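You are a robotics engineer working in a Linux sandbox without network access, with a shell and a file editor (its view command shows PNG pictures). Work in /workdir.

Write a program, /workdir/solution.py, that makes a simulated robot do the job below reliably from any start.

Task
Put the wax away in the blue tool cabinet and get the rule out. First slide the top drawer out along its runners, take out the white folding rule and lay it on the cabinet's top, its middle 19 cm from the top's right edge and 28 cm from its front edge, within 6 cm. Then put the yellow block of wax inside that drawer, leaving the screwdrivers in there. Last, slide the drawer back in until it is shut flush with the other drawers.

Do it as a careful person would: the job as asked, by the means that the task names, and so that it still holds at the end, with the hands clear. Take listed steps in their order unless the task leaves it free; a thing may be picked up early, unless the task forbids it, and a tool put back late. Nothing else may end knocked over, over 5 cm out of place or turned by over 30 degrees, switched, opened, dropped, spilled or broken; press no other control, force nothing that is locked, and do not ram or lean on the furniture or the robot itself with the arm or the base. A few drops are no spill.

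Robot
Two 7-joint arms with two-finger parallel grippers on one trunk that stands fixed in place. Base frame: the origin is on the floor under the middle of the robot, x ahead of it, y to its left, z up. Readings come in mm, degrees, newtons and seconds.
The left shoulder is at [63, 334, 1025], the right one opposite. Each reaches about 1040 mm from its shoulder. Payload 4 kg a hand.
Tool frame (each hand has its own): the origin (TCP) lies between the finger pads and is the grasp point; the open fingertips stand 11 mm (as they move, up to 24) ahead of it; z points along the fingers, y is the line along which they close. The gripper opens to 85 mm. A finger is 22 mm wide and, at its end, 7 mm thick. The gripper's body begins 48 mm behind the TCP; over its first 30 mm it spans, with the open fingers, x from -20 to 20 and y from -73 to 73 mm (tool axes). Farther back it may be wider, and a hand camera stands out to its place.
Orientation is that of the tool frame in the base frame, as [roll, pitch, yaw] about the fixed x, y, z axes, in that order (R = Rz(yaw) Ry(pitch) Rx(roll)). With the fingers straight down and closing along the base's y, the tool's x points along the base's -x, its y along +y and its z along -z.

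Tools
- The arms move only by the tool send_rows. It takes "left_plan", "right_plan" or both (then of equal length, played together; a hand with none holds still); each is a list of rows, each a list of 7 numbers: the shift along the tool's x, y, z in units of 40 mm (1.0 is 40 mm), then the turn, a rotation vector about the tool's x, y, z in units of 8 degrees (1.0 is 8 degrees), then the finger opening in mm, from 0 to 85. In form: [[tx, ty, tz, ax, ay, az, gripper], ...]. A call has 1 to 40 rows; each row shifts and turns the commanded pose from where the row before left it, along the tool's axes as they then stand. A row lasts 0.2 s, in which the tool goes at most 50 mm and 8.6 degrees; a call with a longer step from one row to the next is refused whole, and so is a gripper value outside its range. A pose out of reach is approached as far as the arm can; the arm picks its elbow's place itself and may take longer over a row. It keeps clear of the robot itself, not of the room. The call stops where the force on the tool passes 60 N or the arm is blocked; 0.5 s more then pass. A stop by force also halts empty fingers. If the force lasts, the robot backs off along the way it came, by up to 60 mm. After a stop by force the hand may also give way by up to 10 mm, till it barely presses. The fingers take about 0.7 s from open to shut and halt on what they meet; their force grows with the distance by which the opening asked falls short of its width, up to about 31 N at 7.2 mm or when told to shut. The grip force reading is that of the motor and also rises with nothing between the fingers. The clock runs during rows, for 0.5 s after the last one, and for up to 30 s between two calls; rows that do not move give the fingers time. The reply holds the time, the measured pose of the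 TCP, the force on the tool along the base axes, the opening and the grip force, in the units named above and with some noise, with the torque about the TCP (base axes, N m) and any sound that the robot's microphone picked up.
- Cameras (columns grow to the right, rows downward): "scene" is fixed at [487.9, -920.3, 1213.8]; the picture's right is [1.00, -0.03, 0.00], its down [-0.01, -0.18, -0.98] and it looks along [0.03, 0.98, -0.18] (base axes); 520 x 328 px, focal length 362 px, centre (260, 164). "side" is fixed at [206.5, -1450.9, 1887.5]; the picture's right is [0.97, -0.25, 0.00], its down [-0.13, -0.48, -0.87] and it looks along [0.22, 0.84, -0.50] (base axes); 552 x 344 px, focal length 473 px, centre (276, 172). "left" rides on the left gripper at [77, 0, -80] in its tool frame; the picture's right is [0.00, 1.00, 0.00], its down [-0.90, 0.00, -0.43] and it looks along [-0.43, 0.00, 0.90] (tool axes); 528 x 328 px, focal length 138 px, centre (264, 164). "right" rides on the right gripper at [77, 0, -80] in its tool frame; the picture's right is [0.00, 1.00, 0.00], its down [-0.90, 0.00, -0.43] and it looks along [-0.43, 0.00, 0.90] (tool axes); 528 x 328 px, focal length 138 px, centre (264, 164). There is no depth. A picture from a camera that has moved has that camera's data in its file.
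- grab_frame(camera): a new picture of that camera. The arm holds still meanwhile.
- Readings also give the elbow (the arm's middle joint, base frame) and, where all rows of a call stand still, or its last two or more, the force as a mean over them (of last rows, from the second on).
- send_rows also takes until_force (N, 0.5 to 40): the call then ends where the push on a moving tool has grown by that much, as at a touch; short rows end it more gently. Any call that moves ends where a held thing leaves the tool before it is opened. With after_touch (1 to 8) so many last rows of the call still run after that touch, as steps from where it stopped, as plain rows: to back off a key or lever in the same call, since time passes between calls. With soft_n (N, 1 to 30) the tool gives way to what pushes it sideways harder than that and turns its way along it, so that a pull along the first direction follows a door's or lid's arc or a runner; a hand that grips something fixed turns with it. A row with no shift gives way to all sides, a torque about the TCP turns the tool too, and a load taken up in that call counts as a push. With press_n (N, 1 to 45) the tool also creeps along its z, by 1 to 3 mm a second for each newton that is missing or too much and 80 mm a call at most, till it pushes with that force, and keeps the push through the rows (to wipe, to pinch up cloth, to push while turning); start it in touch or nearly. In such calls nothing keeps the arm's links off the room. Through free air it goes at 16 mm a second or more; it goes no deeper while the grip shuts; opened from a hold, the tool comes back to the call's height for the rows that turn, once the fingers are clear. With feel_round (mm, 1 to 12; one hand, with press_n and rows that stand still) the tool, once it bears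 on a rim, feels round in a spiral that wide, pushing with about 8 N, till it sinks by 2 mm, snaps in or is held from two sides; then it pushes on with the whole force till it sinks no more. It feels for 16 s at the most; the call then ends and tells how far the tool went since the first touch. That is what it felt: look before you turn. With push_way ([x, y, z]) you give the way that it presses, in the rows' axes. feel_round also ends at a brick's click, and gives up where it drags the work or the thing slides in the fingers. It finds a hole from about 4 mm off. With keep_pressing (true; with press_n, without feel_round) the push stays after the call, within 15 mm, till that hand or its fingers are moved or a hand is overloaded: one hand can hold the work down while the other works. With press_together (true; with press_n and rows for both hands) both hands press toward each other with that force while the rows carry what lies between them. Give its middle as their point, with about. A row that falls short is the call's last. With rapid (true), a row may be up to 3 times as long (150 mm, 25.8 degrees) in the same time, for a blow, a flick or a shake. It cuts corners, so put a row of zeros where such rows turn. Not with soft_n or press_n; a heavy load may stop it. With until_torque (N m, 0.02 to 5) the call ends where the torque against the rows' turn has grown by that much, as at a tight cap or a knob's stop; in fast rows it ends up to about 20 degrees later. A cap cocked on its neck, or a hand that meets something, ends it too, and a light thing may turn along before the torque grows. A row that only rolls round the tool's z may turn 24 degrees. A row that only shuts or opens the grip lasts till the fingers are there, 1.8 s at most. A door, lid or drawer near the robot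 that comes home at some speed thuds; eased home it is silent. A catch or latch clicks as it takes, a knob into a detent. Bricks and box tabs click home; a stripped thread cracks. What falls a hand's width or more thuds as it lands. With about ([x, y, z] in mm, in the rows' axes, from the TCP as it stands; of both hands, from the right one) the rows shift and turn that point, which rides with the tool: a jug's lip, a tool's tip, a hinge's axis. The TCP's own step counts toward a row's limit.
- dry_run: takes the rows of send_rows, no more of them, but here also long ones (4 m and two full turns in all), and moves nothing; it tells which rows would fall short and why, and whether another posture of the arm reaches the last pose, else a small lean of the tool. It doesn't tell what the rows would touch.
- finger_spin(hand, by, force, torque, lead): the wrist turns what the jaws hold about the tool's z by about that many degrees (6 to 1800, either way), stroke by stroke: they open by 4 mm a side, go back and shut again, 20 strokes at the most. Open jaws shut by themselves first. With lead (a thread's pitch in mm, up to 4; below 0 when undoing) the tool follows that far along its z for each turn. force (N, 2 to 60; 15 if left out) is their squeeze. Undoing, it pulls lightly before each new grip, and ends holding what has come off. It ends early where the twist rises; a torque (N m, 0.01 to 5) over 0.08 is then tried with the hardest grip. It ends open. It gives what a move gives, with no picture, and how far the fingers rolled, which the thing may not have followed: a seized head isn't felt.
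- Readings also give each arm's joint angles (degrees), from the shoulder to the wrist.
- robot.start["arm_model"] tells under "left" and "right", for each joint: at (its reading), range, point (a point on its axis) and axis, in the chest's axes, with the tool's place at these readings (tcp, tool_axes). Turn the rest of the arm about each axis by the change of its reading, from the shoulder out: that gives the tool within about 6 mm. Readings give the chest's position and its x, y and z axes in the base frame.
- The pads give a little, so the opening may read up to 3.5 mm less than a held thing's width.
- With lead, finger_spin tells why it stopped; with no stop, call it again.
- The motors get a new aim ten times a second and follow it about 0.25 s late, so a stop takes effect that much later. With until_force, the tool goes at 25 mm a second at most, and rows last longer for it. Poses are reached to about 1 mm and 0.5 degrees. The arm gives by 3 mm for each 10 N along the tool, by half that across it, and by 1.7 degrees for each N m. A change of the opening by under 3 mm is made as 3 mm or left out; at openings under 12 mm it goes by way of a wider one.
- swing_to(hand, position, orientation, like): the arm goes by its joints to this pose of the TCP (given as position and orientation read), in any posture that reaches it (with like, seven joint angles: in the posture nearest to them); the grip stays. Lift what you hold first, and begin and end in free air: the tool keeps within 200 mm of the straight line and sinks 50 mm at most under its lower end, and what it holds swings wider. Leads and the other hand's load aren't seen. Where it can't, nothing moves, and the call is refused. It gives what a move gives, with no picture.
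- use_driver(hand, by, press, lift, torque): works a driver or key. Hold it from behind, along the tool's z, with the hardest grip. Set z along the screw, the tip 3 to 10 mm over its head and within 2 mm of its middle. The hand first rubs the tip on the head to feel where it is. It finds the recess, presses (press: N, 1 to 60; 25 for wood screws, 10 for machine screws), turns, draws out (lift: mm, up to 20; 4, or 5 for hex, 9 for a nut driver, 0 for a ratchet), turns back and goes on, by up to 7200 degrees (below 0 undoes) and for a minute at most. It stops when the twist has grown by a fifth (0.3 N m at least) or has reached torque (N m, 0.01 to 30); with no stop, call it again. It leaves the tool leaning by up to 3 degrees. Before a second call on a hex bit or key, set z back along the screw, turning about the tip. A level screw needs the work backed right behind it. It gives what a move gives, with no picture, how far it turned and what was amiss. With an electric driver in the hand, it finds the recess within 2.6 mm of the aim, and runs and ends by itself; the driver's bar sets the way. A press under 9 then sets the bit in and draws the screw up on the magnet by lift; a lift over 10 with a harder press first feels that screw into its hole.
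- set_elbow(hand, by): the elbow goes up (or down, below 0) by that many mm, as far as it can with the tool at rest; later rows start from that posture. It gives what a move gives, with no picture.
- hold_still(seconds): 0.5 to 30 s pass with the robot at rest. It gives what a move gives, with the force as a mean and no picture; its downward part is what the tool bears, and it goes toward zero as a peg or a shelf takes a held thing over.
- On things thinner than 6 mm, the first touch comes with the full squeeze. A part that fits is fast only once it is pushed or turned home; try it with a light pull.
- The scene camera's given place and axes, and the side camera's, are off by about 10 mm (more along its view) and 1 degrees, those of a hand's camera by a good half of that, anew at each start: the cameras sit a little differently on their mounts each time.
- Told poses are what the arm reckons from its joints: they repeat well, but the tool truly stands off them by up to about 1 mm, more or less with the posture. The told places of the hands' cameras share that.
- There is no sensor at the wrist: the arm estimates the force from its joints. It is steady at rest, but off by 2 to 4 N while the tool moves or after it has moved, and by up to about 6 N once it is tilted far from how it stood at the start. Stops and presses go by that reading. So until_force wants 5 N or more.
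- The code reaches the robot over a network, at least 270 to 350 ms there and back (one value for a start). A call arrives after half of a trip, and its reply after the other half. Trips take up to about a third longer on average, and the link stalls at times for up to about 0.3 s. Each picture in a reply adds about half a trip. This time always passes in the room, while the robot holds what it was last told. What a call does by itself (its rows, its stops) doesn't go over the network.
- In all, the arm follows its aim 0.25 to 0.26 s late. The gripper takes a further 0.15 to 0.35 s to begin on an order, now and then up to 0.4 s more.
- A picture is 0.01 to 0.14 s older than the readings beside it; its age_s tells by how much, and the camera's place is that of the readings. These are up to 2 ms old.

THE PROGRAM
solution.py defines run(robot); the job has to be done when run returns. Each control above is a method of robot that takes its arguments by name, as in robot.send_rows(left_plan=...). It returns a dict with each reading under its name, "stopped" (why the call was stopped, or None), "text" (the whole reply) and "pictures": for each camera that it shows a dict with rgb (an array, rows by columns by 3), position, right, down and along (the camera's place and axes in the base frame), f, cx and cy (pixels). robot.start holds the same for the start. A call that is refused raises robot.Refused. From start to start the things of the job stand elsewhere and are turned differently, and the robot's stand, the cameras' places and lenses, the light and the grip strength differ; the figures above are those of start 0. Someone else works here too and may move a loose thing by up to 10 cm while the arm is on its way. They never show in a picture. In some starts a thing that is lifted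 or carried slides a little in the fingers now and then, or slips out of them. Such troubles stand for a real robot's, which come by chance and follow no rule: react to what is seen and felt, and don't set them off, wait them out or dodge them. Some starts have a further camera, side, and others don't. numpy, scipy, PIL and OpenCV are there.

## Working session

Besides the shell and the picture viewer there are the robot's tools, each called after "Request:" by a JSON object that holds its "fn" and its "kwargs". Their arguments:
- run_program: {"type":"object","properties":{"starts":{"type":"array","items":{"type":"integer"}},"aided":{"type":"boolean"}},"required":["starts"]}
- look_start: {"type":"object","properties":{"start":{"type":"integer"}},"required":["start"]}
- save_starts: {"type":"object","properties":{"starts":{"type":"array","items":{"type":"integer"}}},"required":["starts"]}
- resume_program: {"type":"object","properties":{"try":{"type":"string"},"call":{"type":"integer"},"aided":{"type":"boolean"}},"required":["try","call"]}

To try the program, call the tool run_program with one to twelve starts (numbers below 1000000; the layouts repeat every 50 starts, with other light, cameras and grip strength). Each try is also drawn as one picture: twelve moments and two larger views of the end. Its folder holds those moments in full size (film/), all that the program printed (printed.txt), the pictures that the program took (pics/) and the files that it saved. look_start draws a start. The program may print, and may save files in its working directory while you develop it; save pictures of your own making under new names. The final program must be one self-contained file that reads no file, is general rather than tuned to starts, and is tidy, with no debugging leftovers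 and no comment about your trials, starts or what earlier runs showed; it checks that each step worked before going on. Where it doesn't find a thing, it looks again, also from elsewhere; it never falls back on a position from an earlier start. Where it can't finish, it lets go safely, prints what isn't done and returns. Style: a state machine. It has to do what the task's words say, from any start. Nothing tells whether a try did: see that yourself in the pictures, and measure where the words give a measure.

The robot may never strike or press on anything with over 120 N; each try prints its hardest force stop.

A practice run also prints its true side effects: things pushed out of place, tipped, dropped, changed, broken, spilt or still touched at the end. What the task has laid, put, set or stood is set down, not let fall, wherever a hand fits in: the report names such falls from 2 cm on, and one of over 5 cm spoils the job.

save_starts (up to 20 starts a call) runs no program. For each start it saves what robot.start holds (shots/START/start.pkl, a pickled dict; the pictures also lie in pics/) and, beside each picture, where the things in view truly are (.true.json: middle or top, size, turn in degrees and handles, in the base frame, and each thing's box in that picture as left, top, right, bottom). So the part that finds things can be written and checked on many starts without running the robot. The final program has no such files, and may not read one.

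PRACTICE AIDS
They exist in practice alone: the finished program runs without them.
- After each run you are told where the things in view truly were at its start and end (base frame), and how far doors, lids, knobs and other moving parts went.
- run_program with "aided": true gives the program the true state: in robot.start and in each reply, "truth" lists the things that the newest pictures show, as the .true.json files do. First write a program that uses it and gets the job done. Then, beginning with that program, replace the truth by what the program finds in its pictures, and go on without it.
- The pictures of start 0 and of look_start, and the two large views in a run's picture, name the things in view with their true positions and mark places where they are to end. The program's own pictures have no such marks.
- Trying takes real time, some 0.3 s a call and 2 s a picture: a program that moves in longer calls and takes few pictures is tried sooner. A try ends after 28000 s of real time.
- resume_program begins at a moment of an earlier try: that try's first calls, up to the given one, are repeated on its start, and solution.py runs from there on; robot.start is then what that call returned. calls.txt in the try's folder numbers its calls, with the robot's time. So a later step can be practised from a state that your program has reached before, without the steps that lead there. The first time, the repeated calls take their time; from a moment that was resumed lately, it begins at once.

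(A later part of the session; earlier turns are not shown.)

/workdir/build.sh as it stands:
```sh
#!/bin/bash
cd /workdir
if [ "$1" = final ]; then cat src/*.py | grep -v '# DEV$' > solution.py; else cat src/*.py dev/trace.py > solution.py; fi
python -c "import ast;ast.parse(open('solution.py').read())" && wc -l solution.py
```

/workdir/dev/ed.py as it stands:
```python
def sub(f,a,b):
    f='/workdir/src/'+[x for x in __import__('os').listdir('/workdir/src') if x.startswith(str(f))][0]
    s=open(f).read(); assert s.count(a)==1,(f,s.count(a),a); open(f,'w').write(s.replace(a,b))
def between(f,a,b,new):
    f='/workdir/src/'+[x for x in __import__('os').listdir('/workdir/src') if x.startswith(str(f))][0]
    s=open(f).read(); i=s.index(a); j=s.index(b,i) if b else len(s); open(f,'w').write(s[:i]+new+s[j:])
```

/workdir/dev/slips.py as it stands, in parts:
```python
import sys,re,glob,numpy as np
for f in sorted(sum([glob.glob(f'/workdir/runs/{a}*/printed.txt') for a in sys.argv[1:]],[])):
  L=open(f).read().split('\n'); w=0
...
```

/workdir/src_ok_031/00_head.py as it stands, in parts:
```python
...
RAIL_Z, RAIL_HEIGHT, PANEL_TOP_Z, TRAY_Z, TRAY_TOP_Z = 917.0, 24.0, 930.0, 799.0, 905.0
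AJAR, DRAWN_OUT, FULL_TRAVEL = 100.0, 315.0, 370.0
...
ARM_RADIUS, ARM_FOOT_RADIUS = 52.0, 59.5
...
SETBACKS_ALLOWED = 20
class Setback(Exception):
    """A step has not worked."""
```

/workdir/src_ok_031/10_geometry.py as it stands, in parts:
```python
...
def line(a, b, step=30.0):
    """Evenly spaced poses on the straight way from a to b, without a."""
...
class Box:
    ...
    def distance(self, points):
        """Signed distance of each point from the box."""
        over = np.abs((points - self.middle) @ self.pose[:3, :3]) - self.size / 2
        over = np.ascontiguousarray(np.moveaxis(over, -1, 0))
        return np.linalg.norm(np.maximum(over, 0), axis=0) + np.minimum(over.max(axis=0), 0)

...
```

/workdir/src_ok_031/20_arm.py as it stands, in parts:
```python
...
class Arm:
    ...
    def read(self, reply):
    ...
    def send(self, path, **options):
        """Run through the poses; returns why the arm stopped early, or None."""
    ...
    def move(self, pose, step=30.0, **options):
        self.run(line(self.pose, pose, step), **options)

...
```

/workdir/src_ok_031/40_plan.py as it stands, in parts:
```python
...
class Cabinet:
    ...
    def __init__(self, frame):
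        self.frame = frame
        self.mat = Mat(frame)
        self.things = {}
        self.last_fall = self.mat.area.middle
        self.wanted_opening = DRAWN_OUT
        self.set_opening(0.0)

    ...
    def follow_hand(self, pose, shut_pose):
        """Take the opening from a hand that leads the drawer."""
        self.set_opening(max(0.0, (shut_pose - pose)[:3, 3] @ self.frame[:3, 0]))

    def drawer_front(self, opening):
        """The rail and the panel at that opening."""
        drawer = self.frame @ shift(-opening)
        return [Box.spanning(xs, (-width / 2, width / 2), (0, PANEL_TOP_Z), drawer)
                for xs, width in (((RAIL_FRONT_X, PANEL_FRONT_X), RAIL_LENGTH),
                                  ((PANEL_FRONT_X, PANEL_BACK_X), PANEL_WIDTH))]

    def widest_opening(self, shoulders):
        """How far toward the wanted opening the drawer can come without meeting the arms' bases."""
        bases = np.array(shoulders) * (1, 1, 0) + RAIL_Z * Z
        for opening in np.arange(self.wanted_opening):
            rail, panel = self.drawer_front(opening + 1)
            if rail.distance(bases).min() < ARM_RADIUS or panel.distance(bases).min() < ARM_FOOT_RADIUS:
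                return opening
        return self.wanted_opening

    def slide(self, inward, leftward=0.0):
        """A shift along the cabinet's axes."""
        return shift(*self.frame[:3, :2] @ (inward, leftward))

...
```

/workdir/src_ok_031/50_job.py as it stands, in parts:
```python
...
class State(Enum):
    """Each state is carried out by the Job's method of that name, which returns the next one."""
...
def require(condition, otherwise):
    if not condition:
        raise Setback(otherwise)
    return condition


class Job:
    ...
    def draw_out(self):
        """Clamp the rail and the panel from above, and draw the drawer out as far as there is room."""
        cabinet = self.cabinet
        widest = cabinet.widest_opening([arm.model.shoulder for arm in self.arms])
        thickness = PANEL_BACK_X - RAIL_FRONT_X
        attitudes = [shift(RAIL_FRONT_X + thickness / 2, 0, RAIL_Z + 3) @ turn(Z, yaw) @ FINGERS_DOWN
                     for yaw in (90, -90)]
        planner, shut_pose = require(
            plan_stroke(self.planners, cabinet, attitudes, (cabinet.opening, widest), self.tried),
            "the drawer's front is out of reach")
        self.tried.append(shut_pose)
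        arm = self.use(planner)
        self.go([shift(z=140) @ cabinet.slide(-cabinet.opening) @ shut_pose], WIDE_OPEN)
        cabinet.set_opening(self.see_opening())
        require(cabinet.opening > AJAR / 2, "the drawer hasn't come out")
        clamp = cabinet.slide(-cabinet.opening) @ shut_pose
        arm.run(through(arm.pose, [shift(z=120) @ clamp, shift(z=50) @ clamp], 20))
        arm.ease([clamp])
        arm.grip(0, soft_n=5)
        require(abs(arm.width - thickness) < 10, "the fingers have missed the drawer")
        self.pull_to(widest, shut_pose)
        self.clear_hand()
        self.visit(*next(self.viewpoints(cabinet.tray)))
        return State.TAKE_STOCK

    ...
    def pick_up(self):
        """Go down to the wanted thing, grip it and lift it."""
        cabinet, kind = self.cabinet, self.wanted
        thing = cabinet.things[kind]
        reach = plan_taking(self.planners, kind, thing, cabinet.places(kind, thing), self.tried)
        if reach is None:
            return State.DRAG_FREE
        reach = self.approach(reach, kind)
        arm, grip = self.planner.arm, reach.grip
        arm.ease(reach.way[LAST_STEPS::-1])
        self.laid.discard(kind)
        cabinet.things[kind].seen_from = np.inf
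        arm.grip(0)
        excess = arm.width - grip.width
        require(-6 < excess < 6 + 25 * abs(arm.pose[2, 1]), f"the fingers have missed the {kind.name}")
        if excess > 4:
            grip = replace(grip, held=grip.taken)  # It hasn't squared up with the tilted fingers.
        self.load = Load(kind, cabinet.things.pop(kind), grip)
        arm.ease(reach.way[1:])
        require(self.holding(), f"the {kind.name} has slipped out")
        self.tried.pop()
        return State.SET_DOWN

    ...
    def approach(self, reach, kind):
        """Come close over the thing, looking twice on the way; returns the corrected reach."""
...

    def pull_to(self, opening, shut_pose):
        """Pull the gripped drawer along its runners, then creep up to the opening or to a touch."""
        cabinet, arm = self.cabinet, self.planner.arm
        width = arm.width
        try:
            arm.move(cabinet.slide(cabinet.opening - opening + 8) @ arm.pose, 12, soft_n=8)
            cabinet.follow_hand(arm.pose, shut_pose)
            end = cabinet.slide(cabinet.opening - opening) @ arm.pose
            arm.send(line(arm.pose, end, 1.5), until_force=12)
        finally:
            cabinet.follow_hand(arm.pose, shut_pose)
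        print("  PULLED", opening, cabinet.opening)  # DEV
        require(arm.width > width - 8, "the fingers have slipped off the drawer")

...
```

Request:
{"fn": "run_program", "kwargs": {"starts": [95,145,195,245,654,704,93,143,139,148], "aided": true}}

```text
start 95: the program ran to its end; ended at 394 s after 98 calls; force stops 0; side effects: none; picture: runs/033_start95/film.png
truly, at the start (base frame, mm): top tool cabinet drawer middle [537.0, -324.0, 841.0], slid to 0.0 (shut 0.0, open 375.0); tool cabinet top top [614.0, -402.0, 960.0], turned -135.0 degrees; beeswax block middle [402.0, -347.0, 971.0], turned -80.0 degrees; safety goggles middle [625.0, -271.0, 997.0], turned -120.0 degrees
truly, at the end (base frame, mm): top tool cabinet drawer middle [537.0, -324.0, 841.0], slid to -0.0 (shut 0.0, open 375.0); folding rule middle [544.0, -544.0, 977.0], turned 165.0 degrees; tool cabinet top top [614.0, -402.0, 960.0], turned -135.0 degrees; beeswax block middle [517.0, -319.0, 810.0], turned -105.0 degrees; safety goggles middle [625.0, -271.0, 997.0], turned -120.0 degrees
truly, parts that move: top tool cabinet drawer slides from 0 (shut) to 375 (open) mm: 0 at the start, 0 to 159 on the way, -0 at the end; second tool cabinet drawer slides from 0 (shut) to 375 (open) mm: 0 at the start, 0 to 0 on the way, 0 at the end; third tool cabinet drawer slides from 0 (shut) to 375 (open) mm: 0 at the start, 0 to 0 on the way, 0 at the end

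start 145: the program ran to its end; ended at 344 s after 89 calls; force stops 0; side effects: none; picture: runs/033_start145/film.png
truly, at the start (base frame, mm): top tool cabinet drawer middle [537.0, -324.0, 841.0], slid to 0.0 (shut 0.0, open 375.0); tool cabinet top top [614.0, -402.0, 960.0], turned -135.0 degrees; beeswax block middle [402.0, -347.0, 971.0], turned -80.0 degrees; safety goggles middle [625.0, -271.0, 997.0], turned -120.0 degrees
truly, at the end (base frame, mm): top tool cabinet drawer middle [537.0, -324.0, 841.0], slid to -0.0 (shut 0.0, open 375.0); folding rule middle [541.0, -547.0, 977.0], turned 45.0 degrees; tool cabinet top top [614.0, -402.0, 960.0], turned -135.0 degrees; beeswax block middle [383.0, -445.0, 810.0], turned 0.0 degrees; safety goggles middle [625.0, -271.0, 997.0], turned -120.0 degrees
truly, parts that move: top tool cabinet drawer slides from 0 (shut) to 375 (open) mm: 0 at the start, 0 to 159.9 on the way, -0 at the end; second tool cabinet drawer slides from 0 (shut) to 375 (open) mm: 0 at the start, 0 to 0 on the way, 0 at the end; third tool cabinet drawer slides from 0 (shut) to 375 (open) mm: 0 at the start, 0 to 0 on the way, 0 at the end

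start 195: the program ran to its end; ended at 381 s after 96 calls; force stops 0; side effects: none; picture: runs/033_start195/film.png
truly, at the start (base frame, mm): top tool cabinet drawer middle [537.0, -324.0, 841.0], slid to 0.0 (shut 0.0, open 375.0); tool cabinet top top [614.0, -402.0, 960.0], turned -135.0 degrees; beeswax block middle [402.0, -347.0, 971.0], turned -80.0 degrees; safety goggles middle [625.0, -271.0, 997.0], turned -120.0 degrees
truly, at the end (base frame, mm): top tool cabinet drawer middle [537.0, -324.0, 841.0], slid to -0.0 (shut 0.0, open 375.0); folding rule middle [541.0, -547.0, 977.0], turned 45.0 degrees; tool cabinet top top [614.0, -402.0, 960.0], turned -135.0 degrees; beeswax block middle [532.0, -340.0, 810.0], turned -104.0 degrees; safety goggles middle [625.0, -271.0, 997.0], turned -120.0 degrees
truly, parts that move: top tool cabinet drawer slides from 0 (shut) to 375 (open) mm: 0 at the start, 0 to 156.9 on the way, -0 at the end; second tool cabinet drawer slides from 0 (shut) to 375 (open) mm: 0 at the start, 0 to 0 on the way, 0 at the end; third tool cabinet drawer slides from 0 (shut) to 375 (open) mm: 0 at the start, 0 to 0 on the way, 0 at the end

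start 245: the program ran to its end; ended at 453 s after 114 calls; force stops 0; side effects: none; picture: runs/033_start245/film.png
truly, at the start (base frame, mm): top tool cabinet drawer middle [537.0, -324.0, 841.0], slid to 0.0 (shut 0.0, open 375.0); tool cabinet top top [614.0, -402.0, 960.0], turned -135.0 degrees; beeswax block middle [402.0, -347.0, 971.0], turned -80.0 degrees; safety goggles middle [625.0, -271.0, 997.0], turned -120.0 degrees
truly, at the end (base frame, mm): top tool cabinet drawer middle [537.0, -324.0, 841.0], slid to -0.0 (shut 0.0, open 375.0); folding rule middle [540.0, -544.0, 977.0], turned 45.0 degrees; tool cabinet top top [614.0, -402.0, 960.0], turned -135.0 degrees; beeswax block middle [448.0, -376.0, 810.0], turned -105.0 degrees; safety goggles middle [625.0, -271.0, 997.0], turned -120.0 degrees
truly, parts that move: top tool cabinet drawer slides from 0 (shut) to 375 (open) mm: 0 at the start, 0 to 160.7 on the way, -0 at the end; second tool cabinet drawer slides from 0 (shut) to 375 (open) mm: 0 at the start, 0 to 0 on the way, 0 at the end; third tool cabinet drawer slides from 0 (shut) to 375 (open) mm: 0 at the start, 0 to 0 on the way, 0 at the end

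start 654: the program ran to its end; ended at 331 s after 85 calls; force stops 0; side effects: none; picture: runs/033_start654/film.png
truly, at the start (base frame, mm): top tool cabinet drawer middle [537.0, -324.0, 841.0], slid to 0.0 (shut 0.0, open 375.0); tool cabinet top top [614.0, -402.0, 960.0], turned -135.0 degrees; beeswax block middle [497.0, -313.0, 971.0], turned 124.0 degrees; safety goggles middle [761.0, -228.0, 997.0], turned -120.0 degrees
truly, at the end (base frame, mm): top tool cabinet drawer middle [537.0, -324.0, 841.0], slid to -0.0 (shut 0.0, open 375.0); folding rule middle [540.0, -550.0, 977.0], turned -120.0 degrees; tool cabinet top top [614.0, -402.0, 960.0], turned -135.0 degrees; beeswax block middle [443.0, -376.0, 810.0], turned 76.0 degrees
truly, parts that move: top tool cabinet drawer slides from 0 (shut) to 375 (open) mm: 0 at the start, 0 to 157.9 on the way, -0 at the end; second tool cabinet drawer slides from 0 (shut) to 375 (open) mm: 0 at the start, 0 to 0 on the way, 0 at the end; third tool cabinet drawer slides from 0 (shut) to 375 (open) mm: 0 at the start, 0 to 0 on the way, 0 at the end

start 704: the program ran to its end; ended at 486 s after 81 calls; force stops 0; side effects: none; picture: runs/033_start704/film.png
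truly, at the start (base frame, mm): top tool cabinet drawer middle [537.0, -324.0, 841.0], slid to 0.0 (shut 0.0, open 375.0); tool cabinet top top [614.0, -402.0, 960.0], turned -135.0 degrees; beeswax block middle [497.0, -313.0, 971.0], turned 124.0 degrees; safety goggles middle [761.0, -228.0, 997.0], turned -120.0 degrees; glue bottle middle [267.0, -904.0, 987.0], turned -135.0 degrees
truly, at the end (base frame, mm): top tool cabinet drawer middle [430.0, -218.0, 841.0], slid to 151.1 (shut 0.0, open 375.0); folding rule middle [419.0, -239.0, 816.0], turned -134.0 degrees; tool cabinet top top [614.0, -402.0, 960.0], turned -135.0 degrees; beeswax block middle [497.0, -313.0, 971.0], turned 124.0 degrees
truly, parts that move: top tool cabinet drawer slides from 0 (shut) to 375 (open) mm: 0 at the start, 0 to 151.1 on the way, 151.1 at the end; second tool cabinet drawer slides from 0 (shut) to 375 (open) mm: 0 at the start, 0 to 0 on the way, 0 at the end

start 93: the program ran to its end; ended at 285 s after 92 calls; force stops 0; side effects: none; picture: runs/033_start93/film.png
truly, at the start (base frame, mm): top tool cabinet drawer middle [609.0, 150.0, 841.0], slid to 0.0 (shut 0.0, open 375.0); tool cabinet top top [718.0, 150.0, 960.0], turned -90.0 degrees; beeswax block middle [522.0, -76.0, 971.0], turned -100.0 degrees; safety goggles middle [615.0, 250.0, 997.0], turned -75.0 degrees
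truly, at the end (base frame, mm): top tool cabinet drawer middle [609.0, 150.0, 841.0], slid to -0.0 (shut 0.0, open 375.0); folding rule middle [772.0, 1.0, 977.0], turned -135.0 degrees; tool cabinet top top [718.0, 150.0, 960.0], turned -90.0 degrees; beeswax block middle [658.0, 50.0, 810.0], turned -90.0 degrees; safety goggles middle [615.0, 250.0, 997.0], turned -75.0 degrees
truly, parts that move: top tool cabinet drawer slides from 0 (shut) to 375 (open) mm: 0 at the start, 0 to 313.4 on the way, -0 at the end; second tool cabinet drawer slides from 0 (shut) to 375 (open) mm: 0 at the start, 0 to 0 on the way, 0 at the end; third tool cabinet drawer slides from 0 (shut) to 375 (open) mm: 0 at the start, 0 to 0 on the way, 0 at the end

start 143: the program ran to its end; ended at 284 s after 90 calls; force stops 0; side effects: none; picture: runs/033_start143/film.png
truly, at the start (base frame, mm): top tool cabinet drawer middle [609.0, 150.0, 841.0], slid to 0.0 (shut 0.0, open 375.0); tool cabinet top top [718.0, 150.0, 960.0], turned -90.0 degrees; beeswax block middle [522.0, -76.0, 971.0], turned -100.0 degrees; safety goggles middle [615.0, 250.0, 997.0], turned -75.0 degrees
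truly, at the end (base frame, mm): top tool cabinet drawer middle [609.0, 150.0, 841.0], slid to -0.0 (shut 0.0, open 375.0); folding rule middle [771.0, 1.0, 977.0], turned -135.0 degrees; tool cabinet top top [718.0, 150.0, 960.0], turned -90.0 degrees; beeswax block middle [660.0, 48.0, 810.0], turned -60.0 degrees; safety goggles middle [615.0, 250.0, 997.0], turned -75.0 degrees
truly, parts that move: top tool cabinet drawer slides from 0 (shut) to 375 (open) mm: 0 at the start, 0 to 315.5 on the way, -0 at the end; second tool cabinet drawer slides from 0 (shut) to 375 (open) mm: 0 at the start, 0 to 0 on the way, 0 at the end; third tool cabinet drawer slides from 0 (shut) to 375 (open) mm: 0 at the start, 0 to 0 on the way, 0 at the end

start 139: the program ran to its end; ended at 389 s after 123 calls; force stops 0; side effects: none; picture: runs/033_start139/film.png
truly, at the start (base frame, mm): top tool cabinet drawer middle [609.0, 150.0, 841.0], slid to 0.0 (shut 0.0, open 375.0); tool cabinet top top [718.0, 150.0, 960.0], turned -90.0 degrees; beeswax block middle [531.0, 116.0, 971.0], turned -114.0 degrees; safety goggles middle [699.0, 293.0, 997.0], turned -75.0 degrees
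truly, at the end (base frame, mm): top tool cabinet drawer middle [609.0, 150.0, 841.0], slid to -0.0 (shut 0.0, open 375.0); folding rule middle [770.0, 2.0, 977.0], turned 45.0 degrees; tool cabinet top top [718.0, 150.0, 960.0], turned -90.0 degrees; beeswax block middle [662.0, -41.0, 810.0], turned -150.0 degrees; safety goggles middle [699.0, 293.0, 997.0], turned -75.0 degrees
truly, parts that move: top tool cabinet drawer slides from 0 (shut) to 375 (open) mm: 0 at the start, 0 to 316.8 on the way, -0 at the end; second tool cabinet drawer slides from 0 (shut) to 375 (open) mm: 0 at the start, 0 to 0 on the way, 0 at the end; third tool cabinet drawer slides from 0 (shut) to 375 (open) mm: 0 at the start, 0 to 0 on the way, 0 at the end

start 148: the program ran to its end; ended at 275 s after 87 calls; force stops 0; side effects: none; picture: runs/033_start148/film.png
truly, at the start (base frame, mm): top tool cabinet drawer middle [709.0, 150.0, 841.0], slid to 0.0 (shut 0.0, open 375.0); tool cabinet top top [818.0, 150.0, 960.0], turned -90.0 degrees; beeswax block middle [898.0, -147.0, 971.0], turned 5.0 degrees; safety goggles middle [769.0, 250.0, 997.0], turned -75.0 degrees
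truly, at the end (base frame, mm): top tool cabinet drawer middle [709.0, 150.0, 841.0], slid to -0.0 (shut 0.0, open 375.0); folding rule middle [871.0, -1.0, 977.0], turned -165.0 degrees; tool cabinet top top [818.0, 150.0, 960.0], turned -90.0 degrees; beeswax block middle [759.0, 50.0, 810.0], turned -31.0 degrees
truly, parts that move: top tool cabinet drawer slides from 0 (shut) to 375 (open) mm: 0 at the start, 0 to 315.3 on the way, -0 at the end; second tool cabinet drawer slides from 0 (shut) to 375 (open) mm: 0 at the start, 0 to 0 on the way, 0 at the end; third tool cabinet drawer slides from 0 (shut) to 375 (open) mm: 0 at the start, 0 to 0 on the way, 0 at the end
```

```bash
cd /workdir; grep -E '^[A-Z_]+: |Not done' runs/033*/printed.txt | cut -c10-130 | sed 's/printed.txt//; s/; the comm.*//' | uniq -c; grep -E 'FRAME|PULLED 1[4-9]|rim fit' runs/033_start{95,145,195,245,654,704}/printed.txt runs/031_start554/printed.txt runs/024_start504/printed.txt | cut -c10-170 | sed 's/printed.txt//'; awk '/STATE DRAW_OUT/{n++} n>=1' runs/033_start704/printed.txt | cut -c1-170 | head -32
```

```text
      1 start139/:PICK_UP: stopped in row 5 (left hand): the held thing left the tool
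      1 start139/:SET_DOWN: stopped in row 6 (left hand): the held thing left the tool
      1 start139/:PICK_UP: stopped in row 19 (left hand): the held thing left the tool
      1 start143/:SET_DOWN: the rule bears too soon
      1 start195/:CRACK_DRAWER: the left arm fell short
      1 start195/:PICK_UP: the wax lies elsewhere now
      1 start245/:PICK_UP: the wax lies elsewhere now
      1 start245/:SET_DOWN: stopped in row 6 (right hand): the held thing left the tool
      1 start245/:DRAG_FREE: the wax hasn't come along
     20 start704/:DRAG_FREE: no hand can get at the rule
      1 start704/:Not done: the rule isn't in its place on the top; the wax isn't in the drawer; the drawer hasn't bee
      1 start93/:PICK_UP: the wax lies elsewhere now
      1 start95/:PICK_UP: the wax isn't seen where it was
start95/:  rim fit [-4.3  2.5  1.1  1.9  2.4 14.6  0.3 -0.5  0.2 -0.9 -2.1  9.   0.6 -0.1 -0.7] 740 0.644571770365701
start95/:  FRAME [ 612.  -402.1] -44.88 true ([614.0, -402.0, 960.0], -45.0)
start95/:  PULLED 159.0 158.1744965220909
start145/:  rim fit [ 3.6  3.1 -0.5 -7.8  0.9  1.2 -0.1  0.3 -0.3 -0.   1.  -7.4 -0.   0.3 -0. ] 666 0.6532505553477108
start145/:  FRAME [ 613.3 -401.7] -44.51 true ([614.0, -402.0, 960.0], -45.0)
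start145/:  PULLED 158.0 157.7806843127757
start195/:  rim fit [11.2  9.6 -0.3  1.8  0.7 -6.7  0.   0.2 -0.2 -5.3 -0.1 -4.7 -0.1  0.9 -0.8] 653 0.8697293738073881
start195/:  FRAME [ 613.8 -401.8] -44.33 true ([614.0, -402.0, 960.0], -45.0)
start195/:  PULLED 157.0 157.01532690224417
start245/:  rim fit [ 2.9 -2.8  0.7  0.8 -4.2  4.2 -0.5 -0.1  0.4 -2.2  3.3 -4.2  0.1 -0.3  0.1] 691 0.41406596676245044
start245/:  FRAME [ 612.2 -401.9] -45.26 true ([614.0, -402.0, 960.0], -45.0)
start245/:  PULLED 159.0 158.69611779303793
start654/:  rim fit [  3.3  -5.4   1.4  -6.2   4.1   5.   -0.3  -0.1  -0.2  -1.6   4.7 -13.7  -0.1   0.1  -0.8] 625 0.6403726099559321
start654/:  FRAME [ 612.6 -402. ] -44.56 true ([614.0, -402.0, 960.0], -45.0)
start654/:  PULLED 157.0 157.13457966979132
start704/:  rim fit [ 8.7 -6.7 -0.1 -1.8  0.7 -1.8 -0.5  0.7 -0.3 -4.   0.3 -1.7 -0.2 -0.6 -0.2] 632 0.867614853707039
start704/:  FRAME [ 611.2 -401.3] -44.15 true ([614.0, -402.0, 960.0], -45.0)
start704/:  PULLED 151.0 150.18999783935774
start554/:  rim fit [ 3.7  3.  -0.9 -2.6 -3.   3.  -0.2 -0.2  0.1 -3.  -0.2  7.6  0.3 -0.3 -0.7] 672 0.6208504198426112
start554/:  FRAME [ 612.3 -402.9] -44.86 true ([614.0, -402.0, 960.0], -45.0)
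start554/:  PULLED 159.0 159.6594236141964
start504/:  rim fit [18.1  3.4 -1.  -2.   2.2 -6.   0.3 -0.7 -0.3  2.2  4.2  8.2 -0.1 -0.6  0. ] 614 0.5869305750074716
start504/:  FRAME [ 612.5 -403. ] -45.02 true ([614.0, -402.0, 960.0], -45.0)
start504/:  PULLED 160.0 160.52632425542146
STATE DRAW_OUT
    96.8 l go<draw_out 370,-166,1060 o -180,0,46 F -1,1,1 w 85.1 q 72,42,36,46,-23,97,-92
  OPENING 101.0 98.55111667634883
    99.5 l draw_out 367,-165,969 o -180,0,46 F 0,2,0 w 85.1 q 75,43,36,62,-24,82,-88
    102.3 l ease<draw_out 367,-166,921 o -180,0,46 F 1,0,0 w 85.1 q 75,46,35,67,-25,75,-87
    104.9 l grip<draw_out 368,-166,921 o 180,0,45 F 3,-3,2 w 50.2 q 75,45,35,68,-25,74,-87
    106.5 l move<pull_to 338,-136,921 o 180,0,45 F 3,-2,0 w 50.2 q 79,40,36,78,-24,69,-86
    108.8 l pull_to<draw_out 332,-130,921 o 180,0,45 F 6,-2,2 w 50.2 q 79,39,36,80,-23,68,-86
  PULLED 151.0 150.18999783935774
    111.1 l grip<clear_hand 332,-130,921 o 180,0,45 F 1,-1,1 w 80.6 q 79,39,36,80,-23,68,-86
    116.0 l ease<clear_hand 331,-129,1023 o -180,0,46 F 1,0,0 w 80.6 q 78,34,37,68,-20,84,-90
    120.2 l go<visit 322,-218,1100 o -180,-5,-65 F 1,0,0 w 85.1 q 68,40,12,38,-8,97,4
STATE TAKE_STOCK
  SEEN #8 rule [-24. -15. 816.] yaw 46 m0.96  err [-1.  4.  0.] 0 wax [ 88. -12. 971.] yaw 125 m0.94  err [4. 2. 0.] 1 clutter 386 68
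STATE PICK_UP
STATE DRAG_FREE
DRAG_FREE: no hand can get at the rule
STATE RECOVER
    140.0 l pause<recover 322,-218,1100 o 180,-5,-65 F 1,0,0 w 85.1 q 68,40,12,38,-8,97,4
STATE TAKE_STOCK
  SEEN #9 rule [-24. -15. 816.] yaw 47 m0.96  err [-0.  3.  0.] 1 wax [ 88. -12. 971.] yaw 124 m0.95  err [4. 2. 0.] 0 clutter 386 48
STATE PICK_UP
STATE DRAG_FREE
DRAG_FREE: no hand can get at the rule
STATE RECOVER
    160.3 l pause<recover 322,-218,1100 o 180,-5,-65 F 1,0,0 w 85.1 q 68,40,12,38,-8,97,4
STATE TAKE_STOCK
  SEEN #10 rule [-24. -15. 816.] yaw 47 m0.96  err [-0.  4.  0.] 1 wax [ 88. -12. 971.] yaw 124 m0.96  err [4. 2. 0.] -0 clutter 386 48
STATE PICK_UP
STATE DRAG_FREE
DRAG_FREE: no hand can get at the rule
STATE RECOVER
```

```bash
cd /workdir && grep -B3 -A6 'left arm fell short' runs/033_start195/printed.txt | cut -c1-190; echo; grep -B14 -A5 "hasn't come along" runs/033_start245/printed.txt | cut -c1-150; echo; grep -B3 -A8 "bears too soon" runs/033_start143/printed.txt | cut -c1-130
```

```text
    78.1 l pull_to<crack_drawer 212,-288,918 o -97,-4,-164 F 4,-1,-7 w 26.9 q 78,54,1,128,-2,-86,86
  PULLED 100.0 99.40505806905624
    80.6 l grip<clear_hand 212,-287,917 o -96,-3,-165 F 1,1,-4 w 57.5 q 78,56,1,128,-2,-87,86 left hand out of reach, approached as far as the arm can: row 1 (row 1: the arm can't take that 
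CRACK_DRAWER: the left arm fell short
STATE RECOVER
    82.0 l pause<recover 212,-288,917 o -96,-3,-165 F 1,1,-4 w 57.5 q 78,56,1,128,-2,-87,86
    89.9 l ease<clear_hand 185,-265,1049 o -96,-3,-165 F 0,0,-1 w 57.5 q 80,31,-1,134,-7,-69,89
    91.5 l travel<flip_wrist 177,-228,1100 o -110,-6,-166 F 1,2,-3 w 57.5 q 73,10,-6,128,-1,-28,86
    94.5 l swing<flip_wrist 172,-203,1120 o -127,-5,-164 F 0,0,-4 w 57.5 q 73,2,-5,114,-2,11,86
STATE DRAW_OUT

STATE TAKE_STOCK
  SEEN #16 wax [-81. -13. 810.] yaw 74 m0.91  err [-3.  1.  0.] -0 clutter 335 56
STATE PICK_UP
STATE DRAG_FREE
  PLAN r c194/g20 o0 r365 l(7,8) roll49 aside-3
    311.9 r go<approach 389,-175,1036 o -170,0,74 F 0,-2,0 w 85.3 q 1,16,-25,92,0,81,48
  SEEN #17 wax [-80. -13. 810.] yaw 75 m0.91  err [-3.  0.  0.] 1 clutter 324 53
    315.7 r grip<approach 389,-175,1036 o -170,0,74 F 0,-2,0 w 0.0 q 1,16,-25,92,0,81,48
    323.0 r ease<approach 390,-178,880 o -170,0,75 F 2,1,0 w 0.0 q 3,28,-23,108,5,54,47
  SEEN #18 wax [-77. -20. 810.] yaw 74 m0.66  err [-5. -7.  0.] -0 clutter 324 74
    328.5 r touch_down<drag_free 388,-183,845 o -170,0,74 F 1,-2,0 w 0.0 q 3,31,-22,111,6,47,46 stopped in row 19 (right hand): the force on the tool 
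    331.1 r drag_free 402,-189,845 o -170,0,74 F -3,1,6 w 0.0 q 2,32,-21,109,6,49,48
    339.9 r ease<clear_hand 389,-177,1033 o -170,0,74 F 2,0,-1 w 0.0 q 1,16,-25,92,0,80,49
  SEEN #19 wax [-68.  -8. 810.] yaw 75 m0.91  err [-3.  0.  0.] 1 clutter 324 72
DRAG_FREE: the wax hasn't come along
STATE RECOVER
    342.5 r pause<recover 389,-177,1033 o -170,0,74 F 2,0,-1 w 0.0 q 1,16,-25,92,0,80,49
STATE TAKE_STOCK
  SEEN #20 wax [-68.  -8. 810.] yaw 74 m0.91  err [-3.  0.  0.] -0 clutter 324 74
STATE PICK_UP

    149.3 r set_down 765,-7,1039 o -180,-30,45 F 0,-1,-3 w 16.8 q 26,49,21,41,-33,66,36
    150.9 r ease<set_down 764,-5,1026 o -180,-30,45 F 1,-1,-1 w 16.8 q 27,50,21,42,-32,66,36
    153.6 r touch_down<set_down 765,-6,1015 o 180,-30,45 F 1,-1,0 w 16.8 q 26,49,20,45,-33,62,37 stopped in row 9 (right hand): th
SET_DOWN: the rule bears too soon
STATE RECOVER
    154.9 r pause<recover 765,-6,1015 o 180,-30,45 F 1,-1,0 w 16.8 q 26,49,20,45,-33,62,37
    157.2 r ease<clear_hand 764,-6,1051 o 180,-30,45 F 1,-1,-3 w 16.8 q 26,49,20,38,-32,68,34
STATE SET_DOWN
  PLAN r c0/g3 o30 r775 l(10,-28) roll20 aside0
    158.4 r set_down 765,-6,1039 o -180,-30,45 F 0,0,-2 w 16.8 q 26,49,20,41,-32,66,35
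    160.0 r ease<set_down 764,-6,1026 o 180,-30,45 F 0,0,-1 w 16.8 q 26,49,20,42,-32,65,35
    162.6 r touch_down<set_down 765,-5,1015 o 180,-30,45 F 2,-1,0 w 16.8 q 26,50,19,44,-32,63,36 stopped in row 9 (right hand): th
```

```bash
cd /workdir && grep -A14 "bears too soon" runs/033_start143/printed.txt | cut -c1-130 | tail -6; python - <<'E'
exec(open('dev/ed.py').read())
sub(40,'''        self.wanted_opening = DRAWN_OUT
''','''        self.cramped = False
''')
between(40,'    def widest_opening(self','    def slide(self','''    def widest_opening(self, shoulders):
        """How far the drawer is to come out: short of the arms' bases, and fully only if need be."""
        bases = np.array(shoulders) * (1, 1, 0) + RAIL_Z * Z
        wanted = FULL_TRAVEL if self.cramped else DRAWN_OUT
        for opening in np.arange(wanted):
            rail, panel = self.drawer_front(opening + 1)
            if rail.distance(bases).min() < ARM_RADIUS or panel.distance(bases).min() < ARM_FOOT_RADIUS:
                return opening
        return wanted

''')
sub(50,'''        if reach is None:
            cabinet.wanted_opening = FULL_TRAVEL
            raise Setback(f"no hand can get at the {kind.name}")
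        reach = self.approach(reach, kind)
''','''        if not cabinet.cramped and (reach is None or self.setbacks > SETBACKS_ALLOWED / 2):
            cabinet.cramped = True
            return State.DRAW_OUT
        reach = self.approach(require(reach, f"no hand can get at the {kind.name}"), kind)
''')
sub(50,'''        self.pull_to(widest, shut_pose)
''','''        self.pull_to(widest, shut_pose, beyond=20 * cabinet.cramped)
''')
between(50,'    def pull_to(self','        require(arm.width > width - 8','''    def pull_to(self, opening, shut_pose, beyond=0):
        """Pull the gripped drawer along its runners, then creep up to the opening, or beyond it.

        At a touch the drawer is eased back, so that it rests against nothing.
        """
        cabinet, arm = self.cabinet, self.planner.arm
        width = arm.width
        try:
            arm.move(cabinet.slide(min(0, cabinet.opening - opening + 8)) @ arm.pose, 12, soft_n=8)
            cabinet.follow_hand(arm.pose, shut_pose)
            end = cabinet.slide(cabinet.opening - opening - beyond) @ arm.pose
            if arm.send(line(arm.pose, end, 1.5), until_force=12):
                arm.move(cabinet.slide(3) @ arm.pose)
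        finally:
            cabinet.follow_hand(arm.pose, shut_pose)
        print("  PULLED", opening, cabinet.opening)  # DEV
''')
E
./build.sh
```

```text
    164.5 r grip<set_down 765,-6,1015 o 180,-30,45 F 1,-1,0 w 30.4 q 26,50,19,44,-32,63,36
    166.3 r ease<set_down 764,-6,1039 o -180,-30,45 F 0,0,-2 w 30.4 q 26,50,19,40,-31,67,34
    168.4 r grip<set_down 765,-6,1038 o -180,-30,45 F 0,0,-1 w 85.3 q 26,50,19,40,-31,67,34
STATE TAKE_STOCK
  SEEN #11 rule [ 280. -150.  977.] yaw 45 m0.98  err [-2. -3.  0.] -0 clutter 509 195
    173.2 r go<visit 658,78,1140 o 180,-25,34 F 1,0,0 w 85.3 q 41,44,27,30,-22,83,6
1712 solution.py
```

Request:
{"fn": "run_program", "kwargs": {"starts": [704], "aided": true}}

```text
start 704: the program ran to its end; ended at 426 s after 111 calls; force stops 0; side effects: none; picture: runs/034_start704/film.png
truly, at the start (base frame, mm): top tool cabinet drawer middle [537.0, -324.0, 841.0], slid to 0.0 (shut 0.0, open 375.0); tool cabinet top top [614.0, -402.0, 960.0], turned -135.0 degrees; beeswax block middle [497.0, -313.0, 971.0], turned 124.0 degrees; safety goggles middle [761.0, -228.0, 997.0], turned -120.0 degrees; glue bottle middle [267.0, -904.0, 987.0], turned -135.0 degrees
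truly, at the end (base frame, mm): top tool cabinet drawer middle [537.0, -324.0, 841.0], slid to -0.0 (shut 0.0, open 375.0); folding rule middle [538.0, -551.0, 977.0], turned -119.0 degrees; tool cabinet top top [614.0, -402.0, 960.0], turned -135.0 degrees; beeswax block middle [513.0, -321.0, 810.0], turned -104.0 degrees
truly, parts that move: top tool cabinet drawer slides from 0 (shut) to 375 (open) mm: 0 at the start, 0 to 162.7 on the way, -0 at the end; second tool cabinet drawer slides from 0 (shut) to 375 (open) mm: 0 at the start, 0 to 0 on the way, 0 at the end
```

```bash
cd /workdir && ls && cp -r src src_ok_034 && ./build.sh final && wc -l solution.py && md5sum solution.py final_v2.py && grep -n -i "DEV\|truth" solution.py | head; awk 'length>104' solution.py | wc -l; diff final_v2.py solution.py
```

```text
build.sh
dev
final_v2.py
mont.py
pics
runs
shots
solution.py
src
src_ok_016
src_ok_017
src_ok_023
src_ok_024
src_ok_031
start0
summ.py
view
1656 solution.py
1656 solution.py
db27ca173071c9e45ec550d35907cf66  solution.py
b5ef070117900e8eb27472326d88990e  final_v2.py
0
848c848
<         self.wanted_opening = DRAWN_OUT
---
>         self.cramped = False
879c879
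<         """How far toward the wanted opening the drawer can come without meeting the arms' bases."""
---
>         """How far the drawer is to come out: short of the arms' bases, and fully only if need be."""
881c881,882
<         for opening in np.arange(self.wanted_opening):
---
>         wanted = FULL_TRAVEL if self.cramped else DRAWN_OUT
>         for opening in np.arange(wanted):
885c886
<         return self.wanted_opening
---
>         return wanted
1373c1374
<         self.pull_to(widest, shut_pose)
---
>         self.pull_to(widest, shut_pose, beyond=20 * cabinet.cramped)
1427,1430c1428,1431
<         if reach is None:
<             cabinet.wanted_opening = FULL_TRAVEL
<             raise Setback(f"no hand can get at the {kind.name}")
<         reach = self.approach(reach, kind)
---
>         if not cabinet.cramped and (reach is None or self.setbacks > SETBACKS_ALLOWED / 2):
>             cabinet.cramped = True
>             return State.DRAW_OUT
>         reach = self.approach(require(reach, f"no hand can get at the {kind.name}"), kind)
1554,1555c1555,1559
<     def pull_to(self, opening, shut_pose):
<         """Pull the gripped drawer along its runners, then creep up to the opening or to a touch."""
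---
>     def pull_to(self, opening, shut_pose, beyond=0):
>         """Pull the gripped drawer along its runners, then creep up to the opening, or beyond it.
> 
>         At a touch the drawer is eased back, so that it rests against nothing.
>         """
1559c1563
<             arm.move(cabinet.slide(cabinet.opening - opening + 8) @ arm.pose, 12, soft_n=8)
---
>             arm.move(cabinet.slide(min(0, cabinet.opening - opening + 8)) @ arm.pose, 12, soft_n=8)
1561,1562c1565,1567
<             end = cabinet.slide(cabinet.opening - opening) @ arm.pose
<             arm.send(line(arm.pose, end, 1.5), until_force=12)
---
>             end = cabinet.slide(cabinet.opening - opening - beyond) @ arm.pose
>             if arm.send(line(arm.pose, end, 1.5), until_force=12):
>                 arm.move(cabinet.slide(3) @ arm.pose)
```

```bash
cd /workdir; cat build.sh
```

```text
#!/bin/bash
cd /workdir
if [ "$1" = final ]; then cat src/*.py | grep -v '# DEV$' > solution.py; else cat src/*.py dev/trace.py > solution.py; fi
python -c "import ast;ast.parse(open('solution.py').read())" && wc -l solution.py
```

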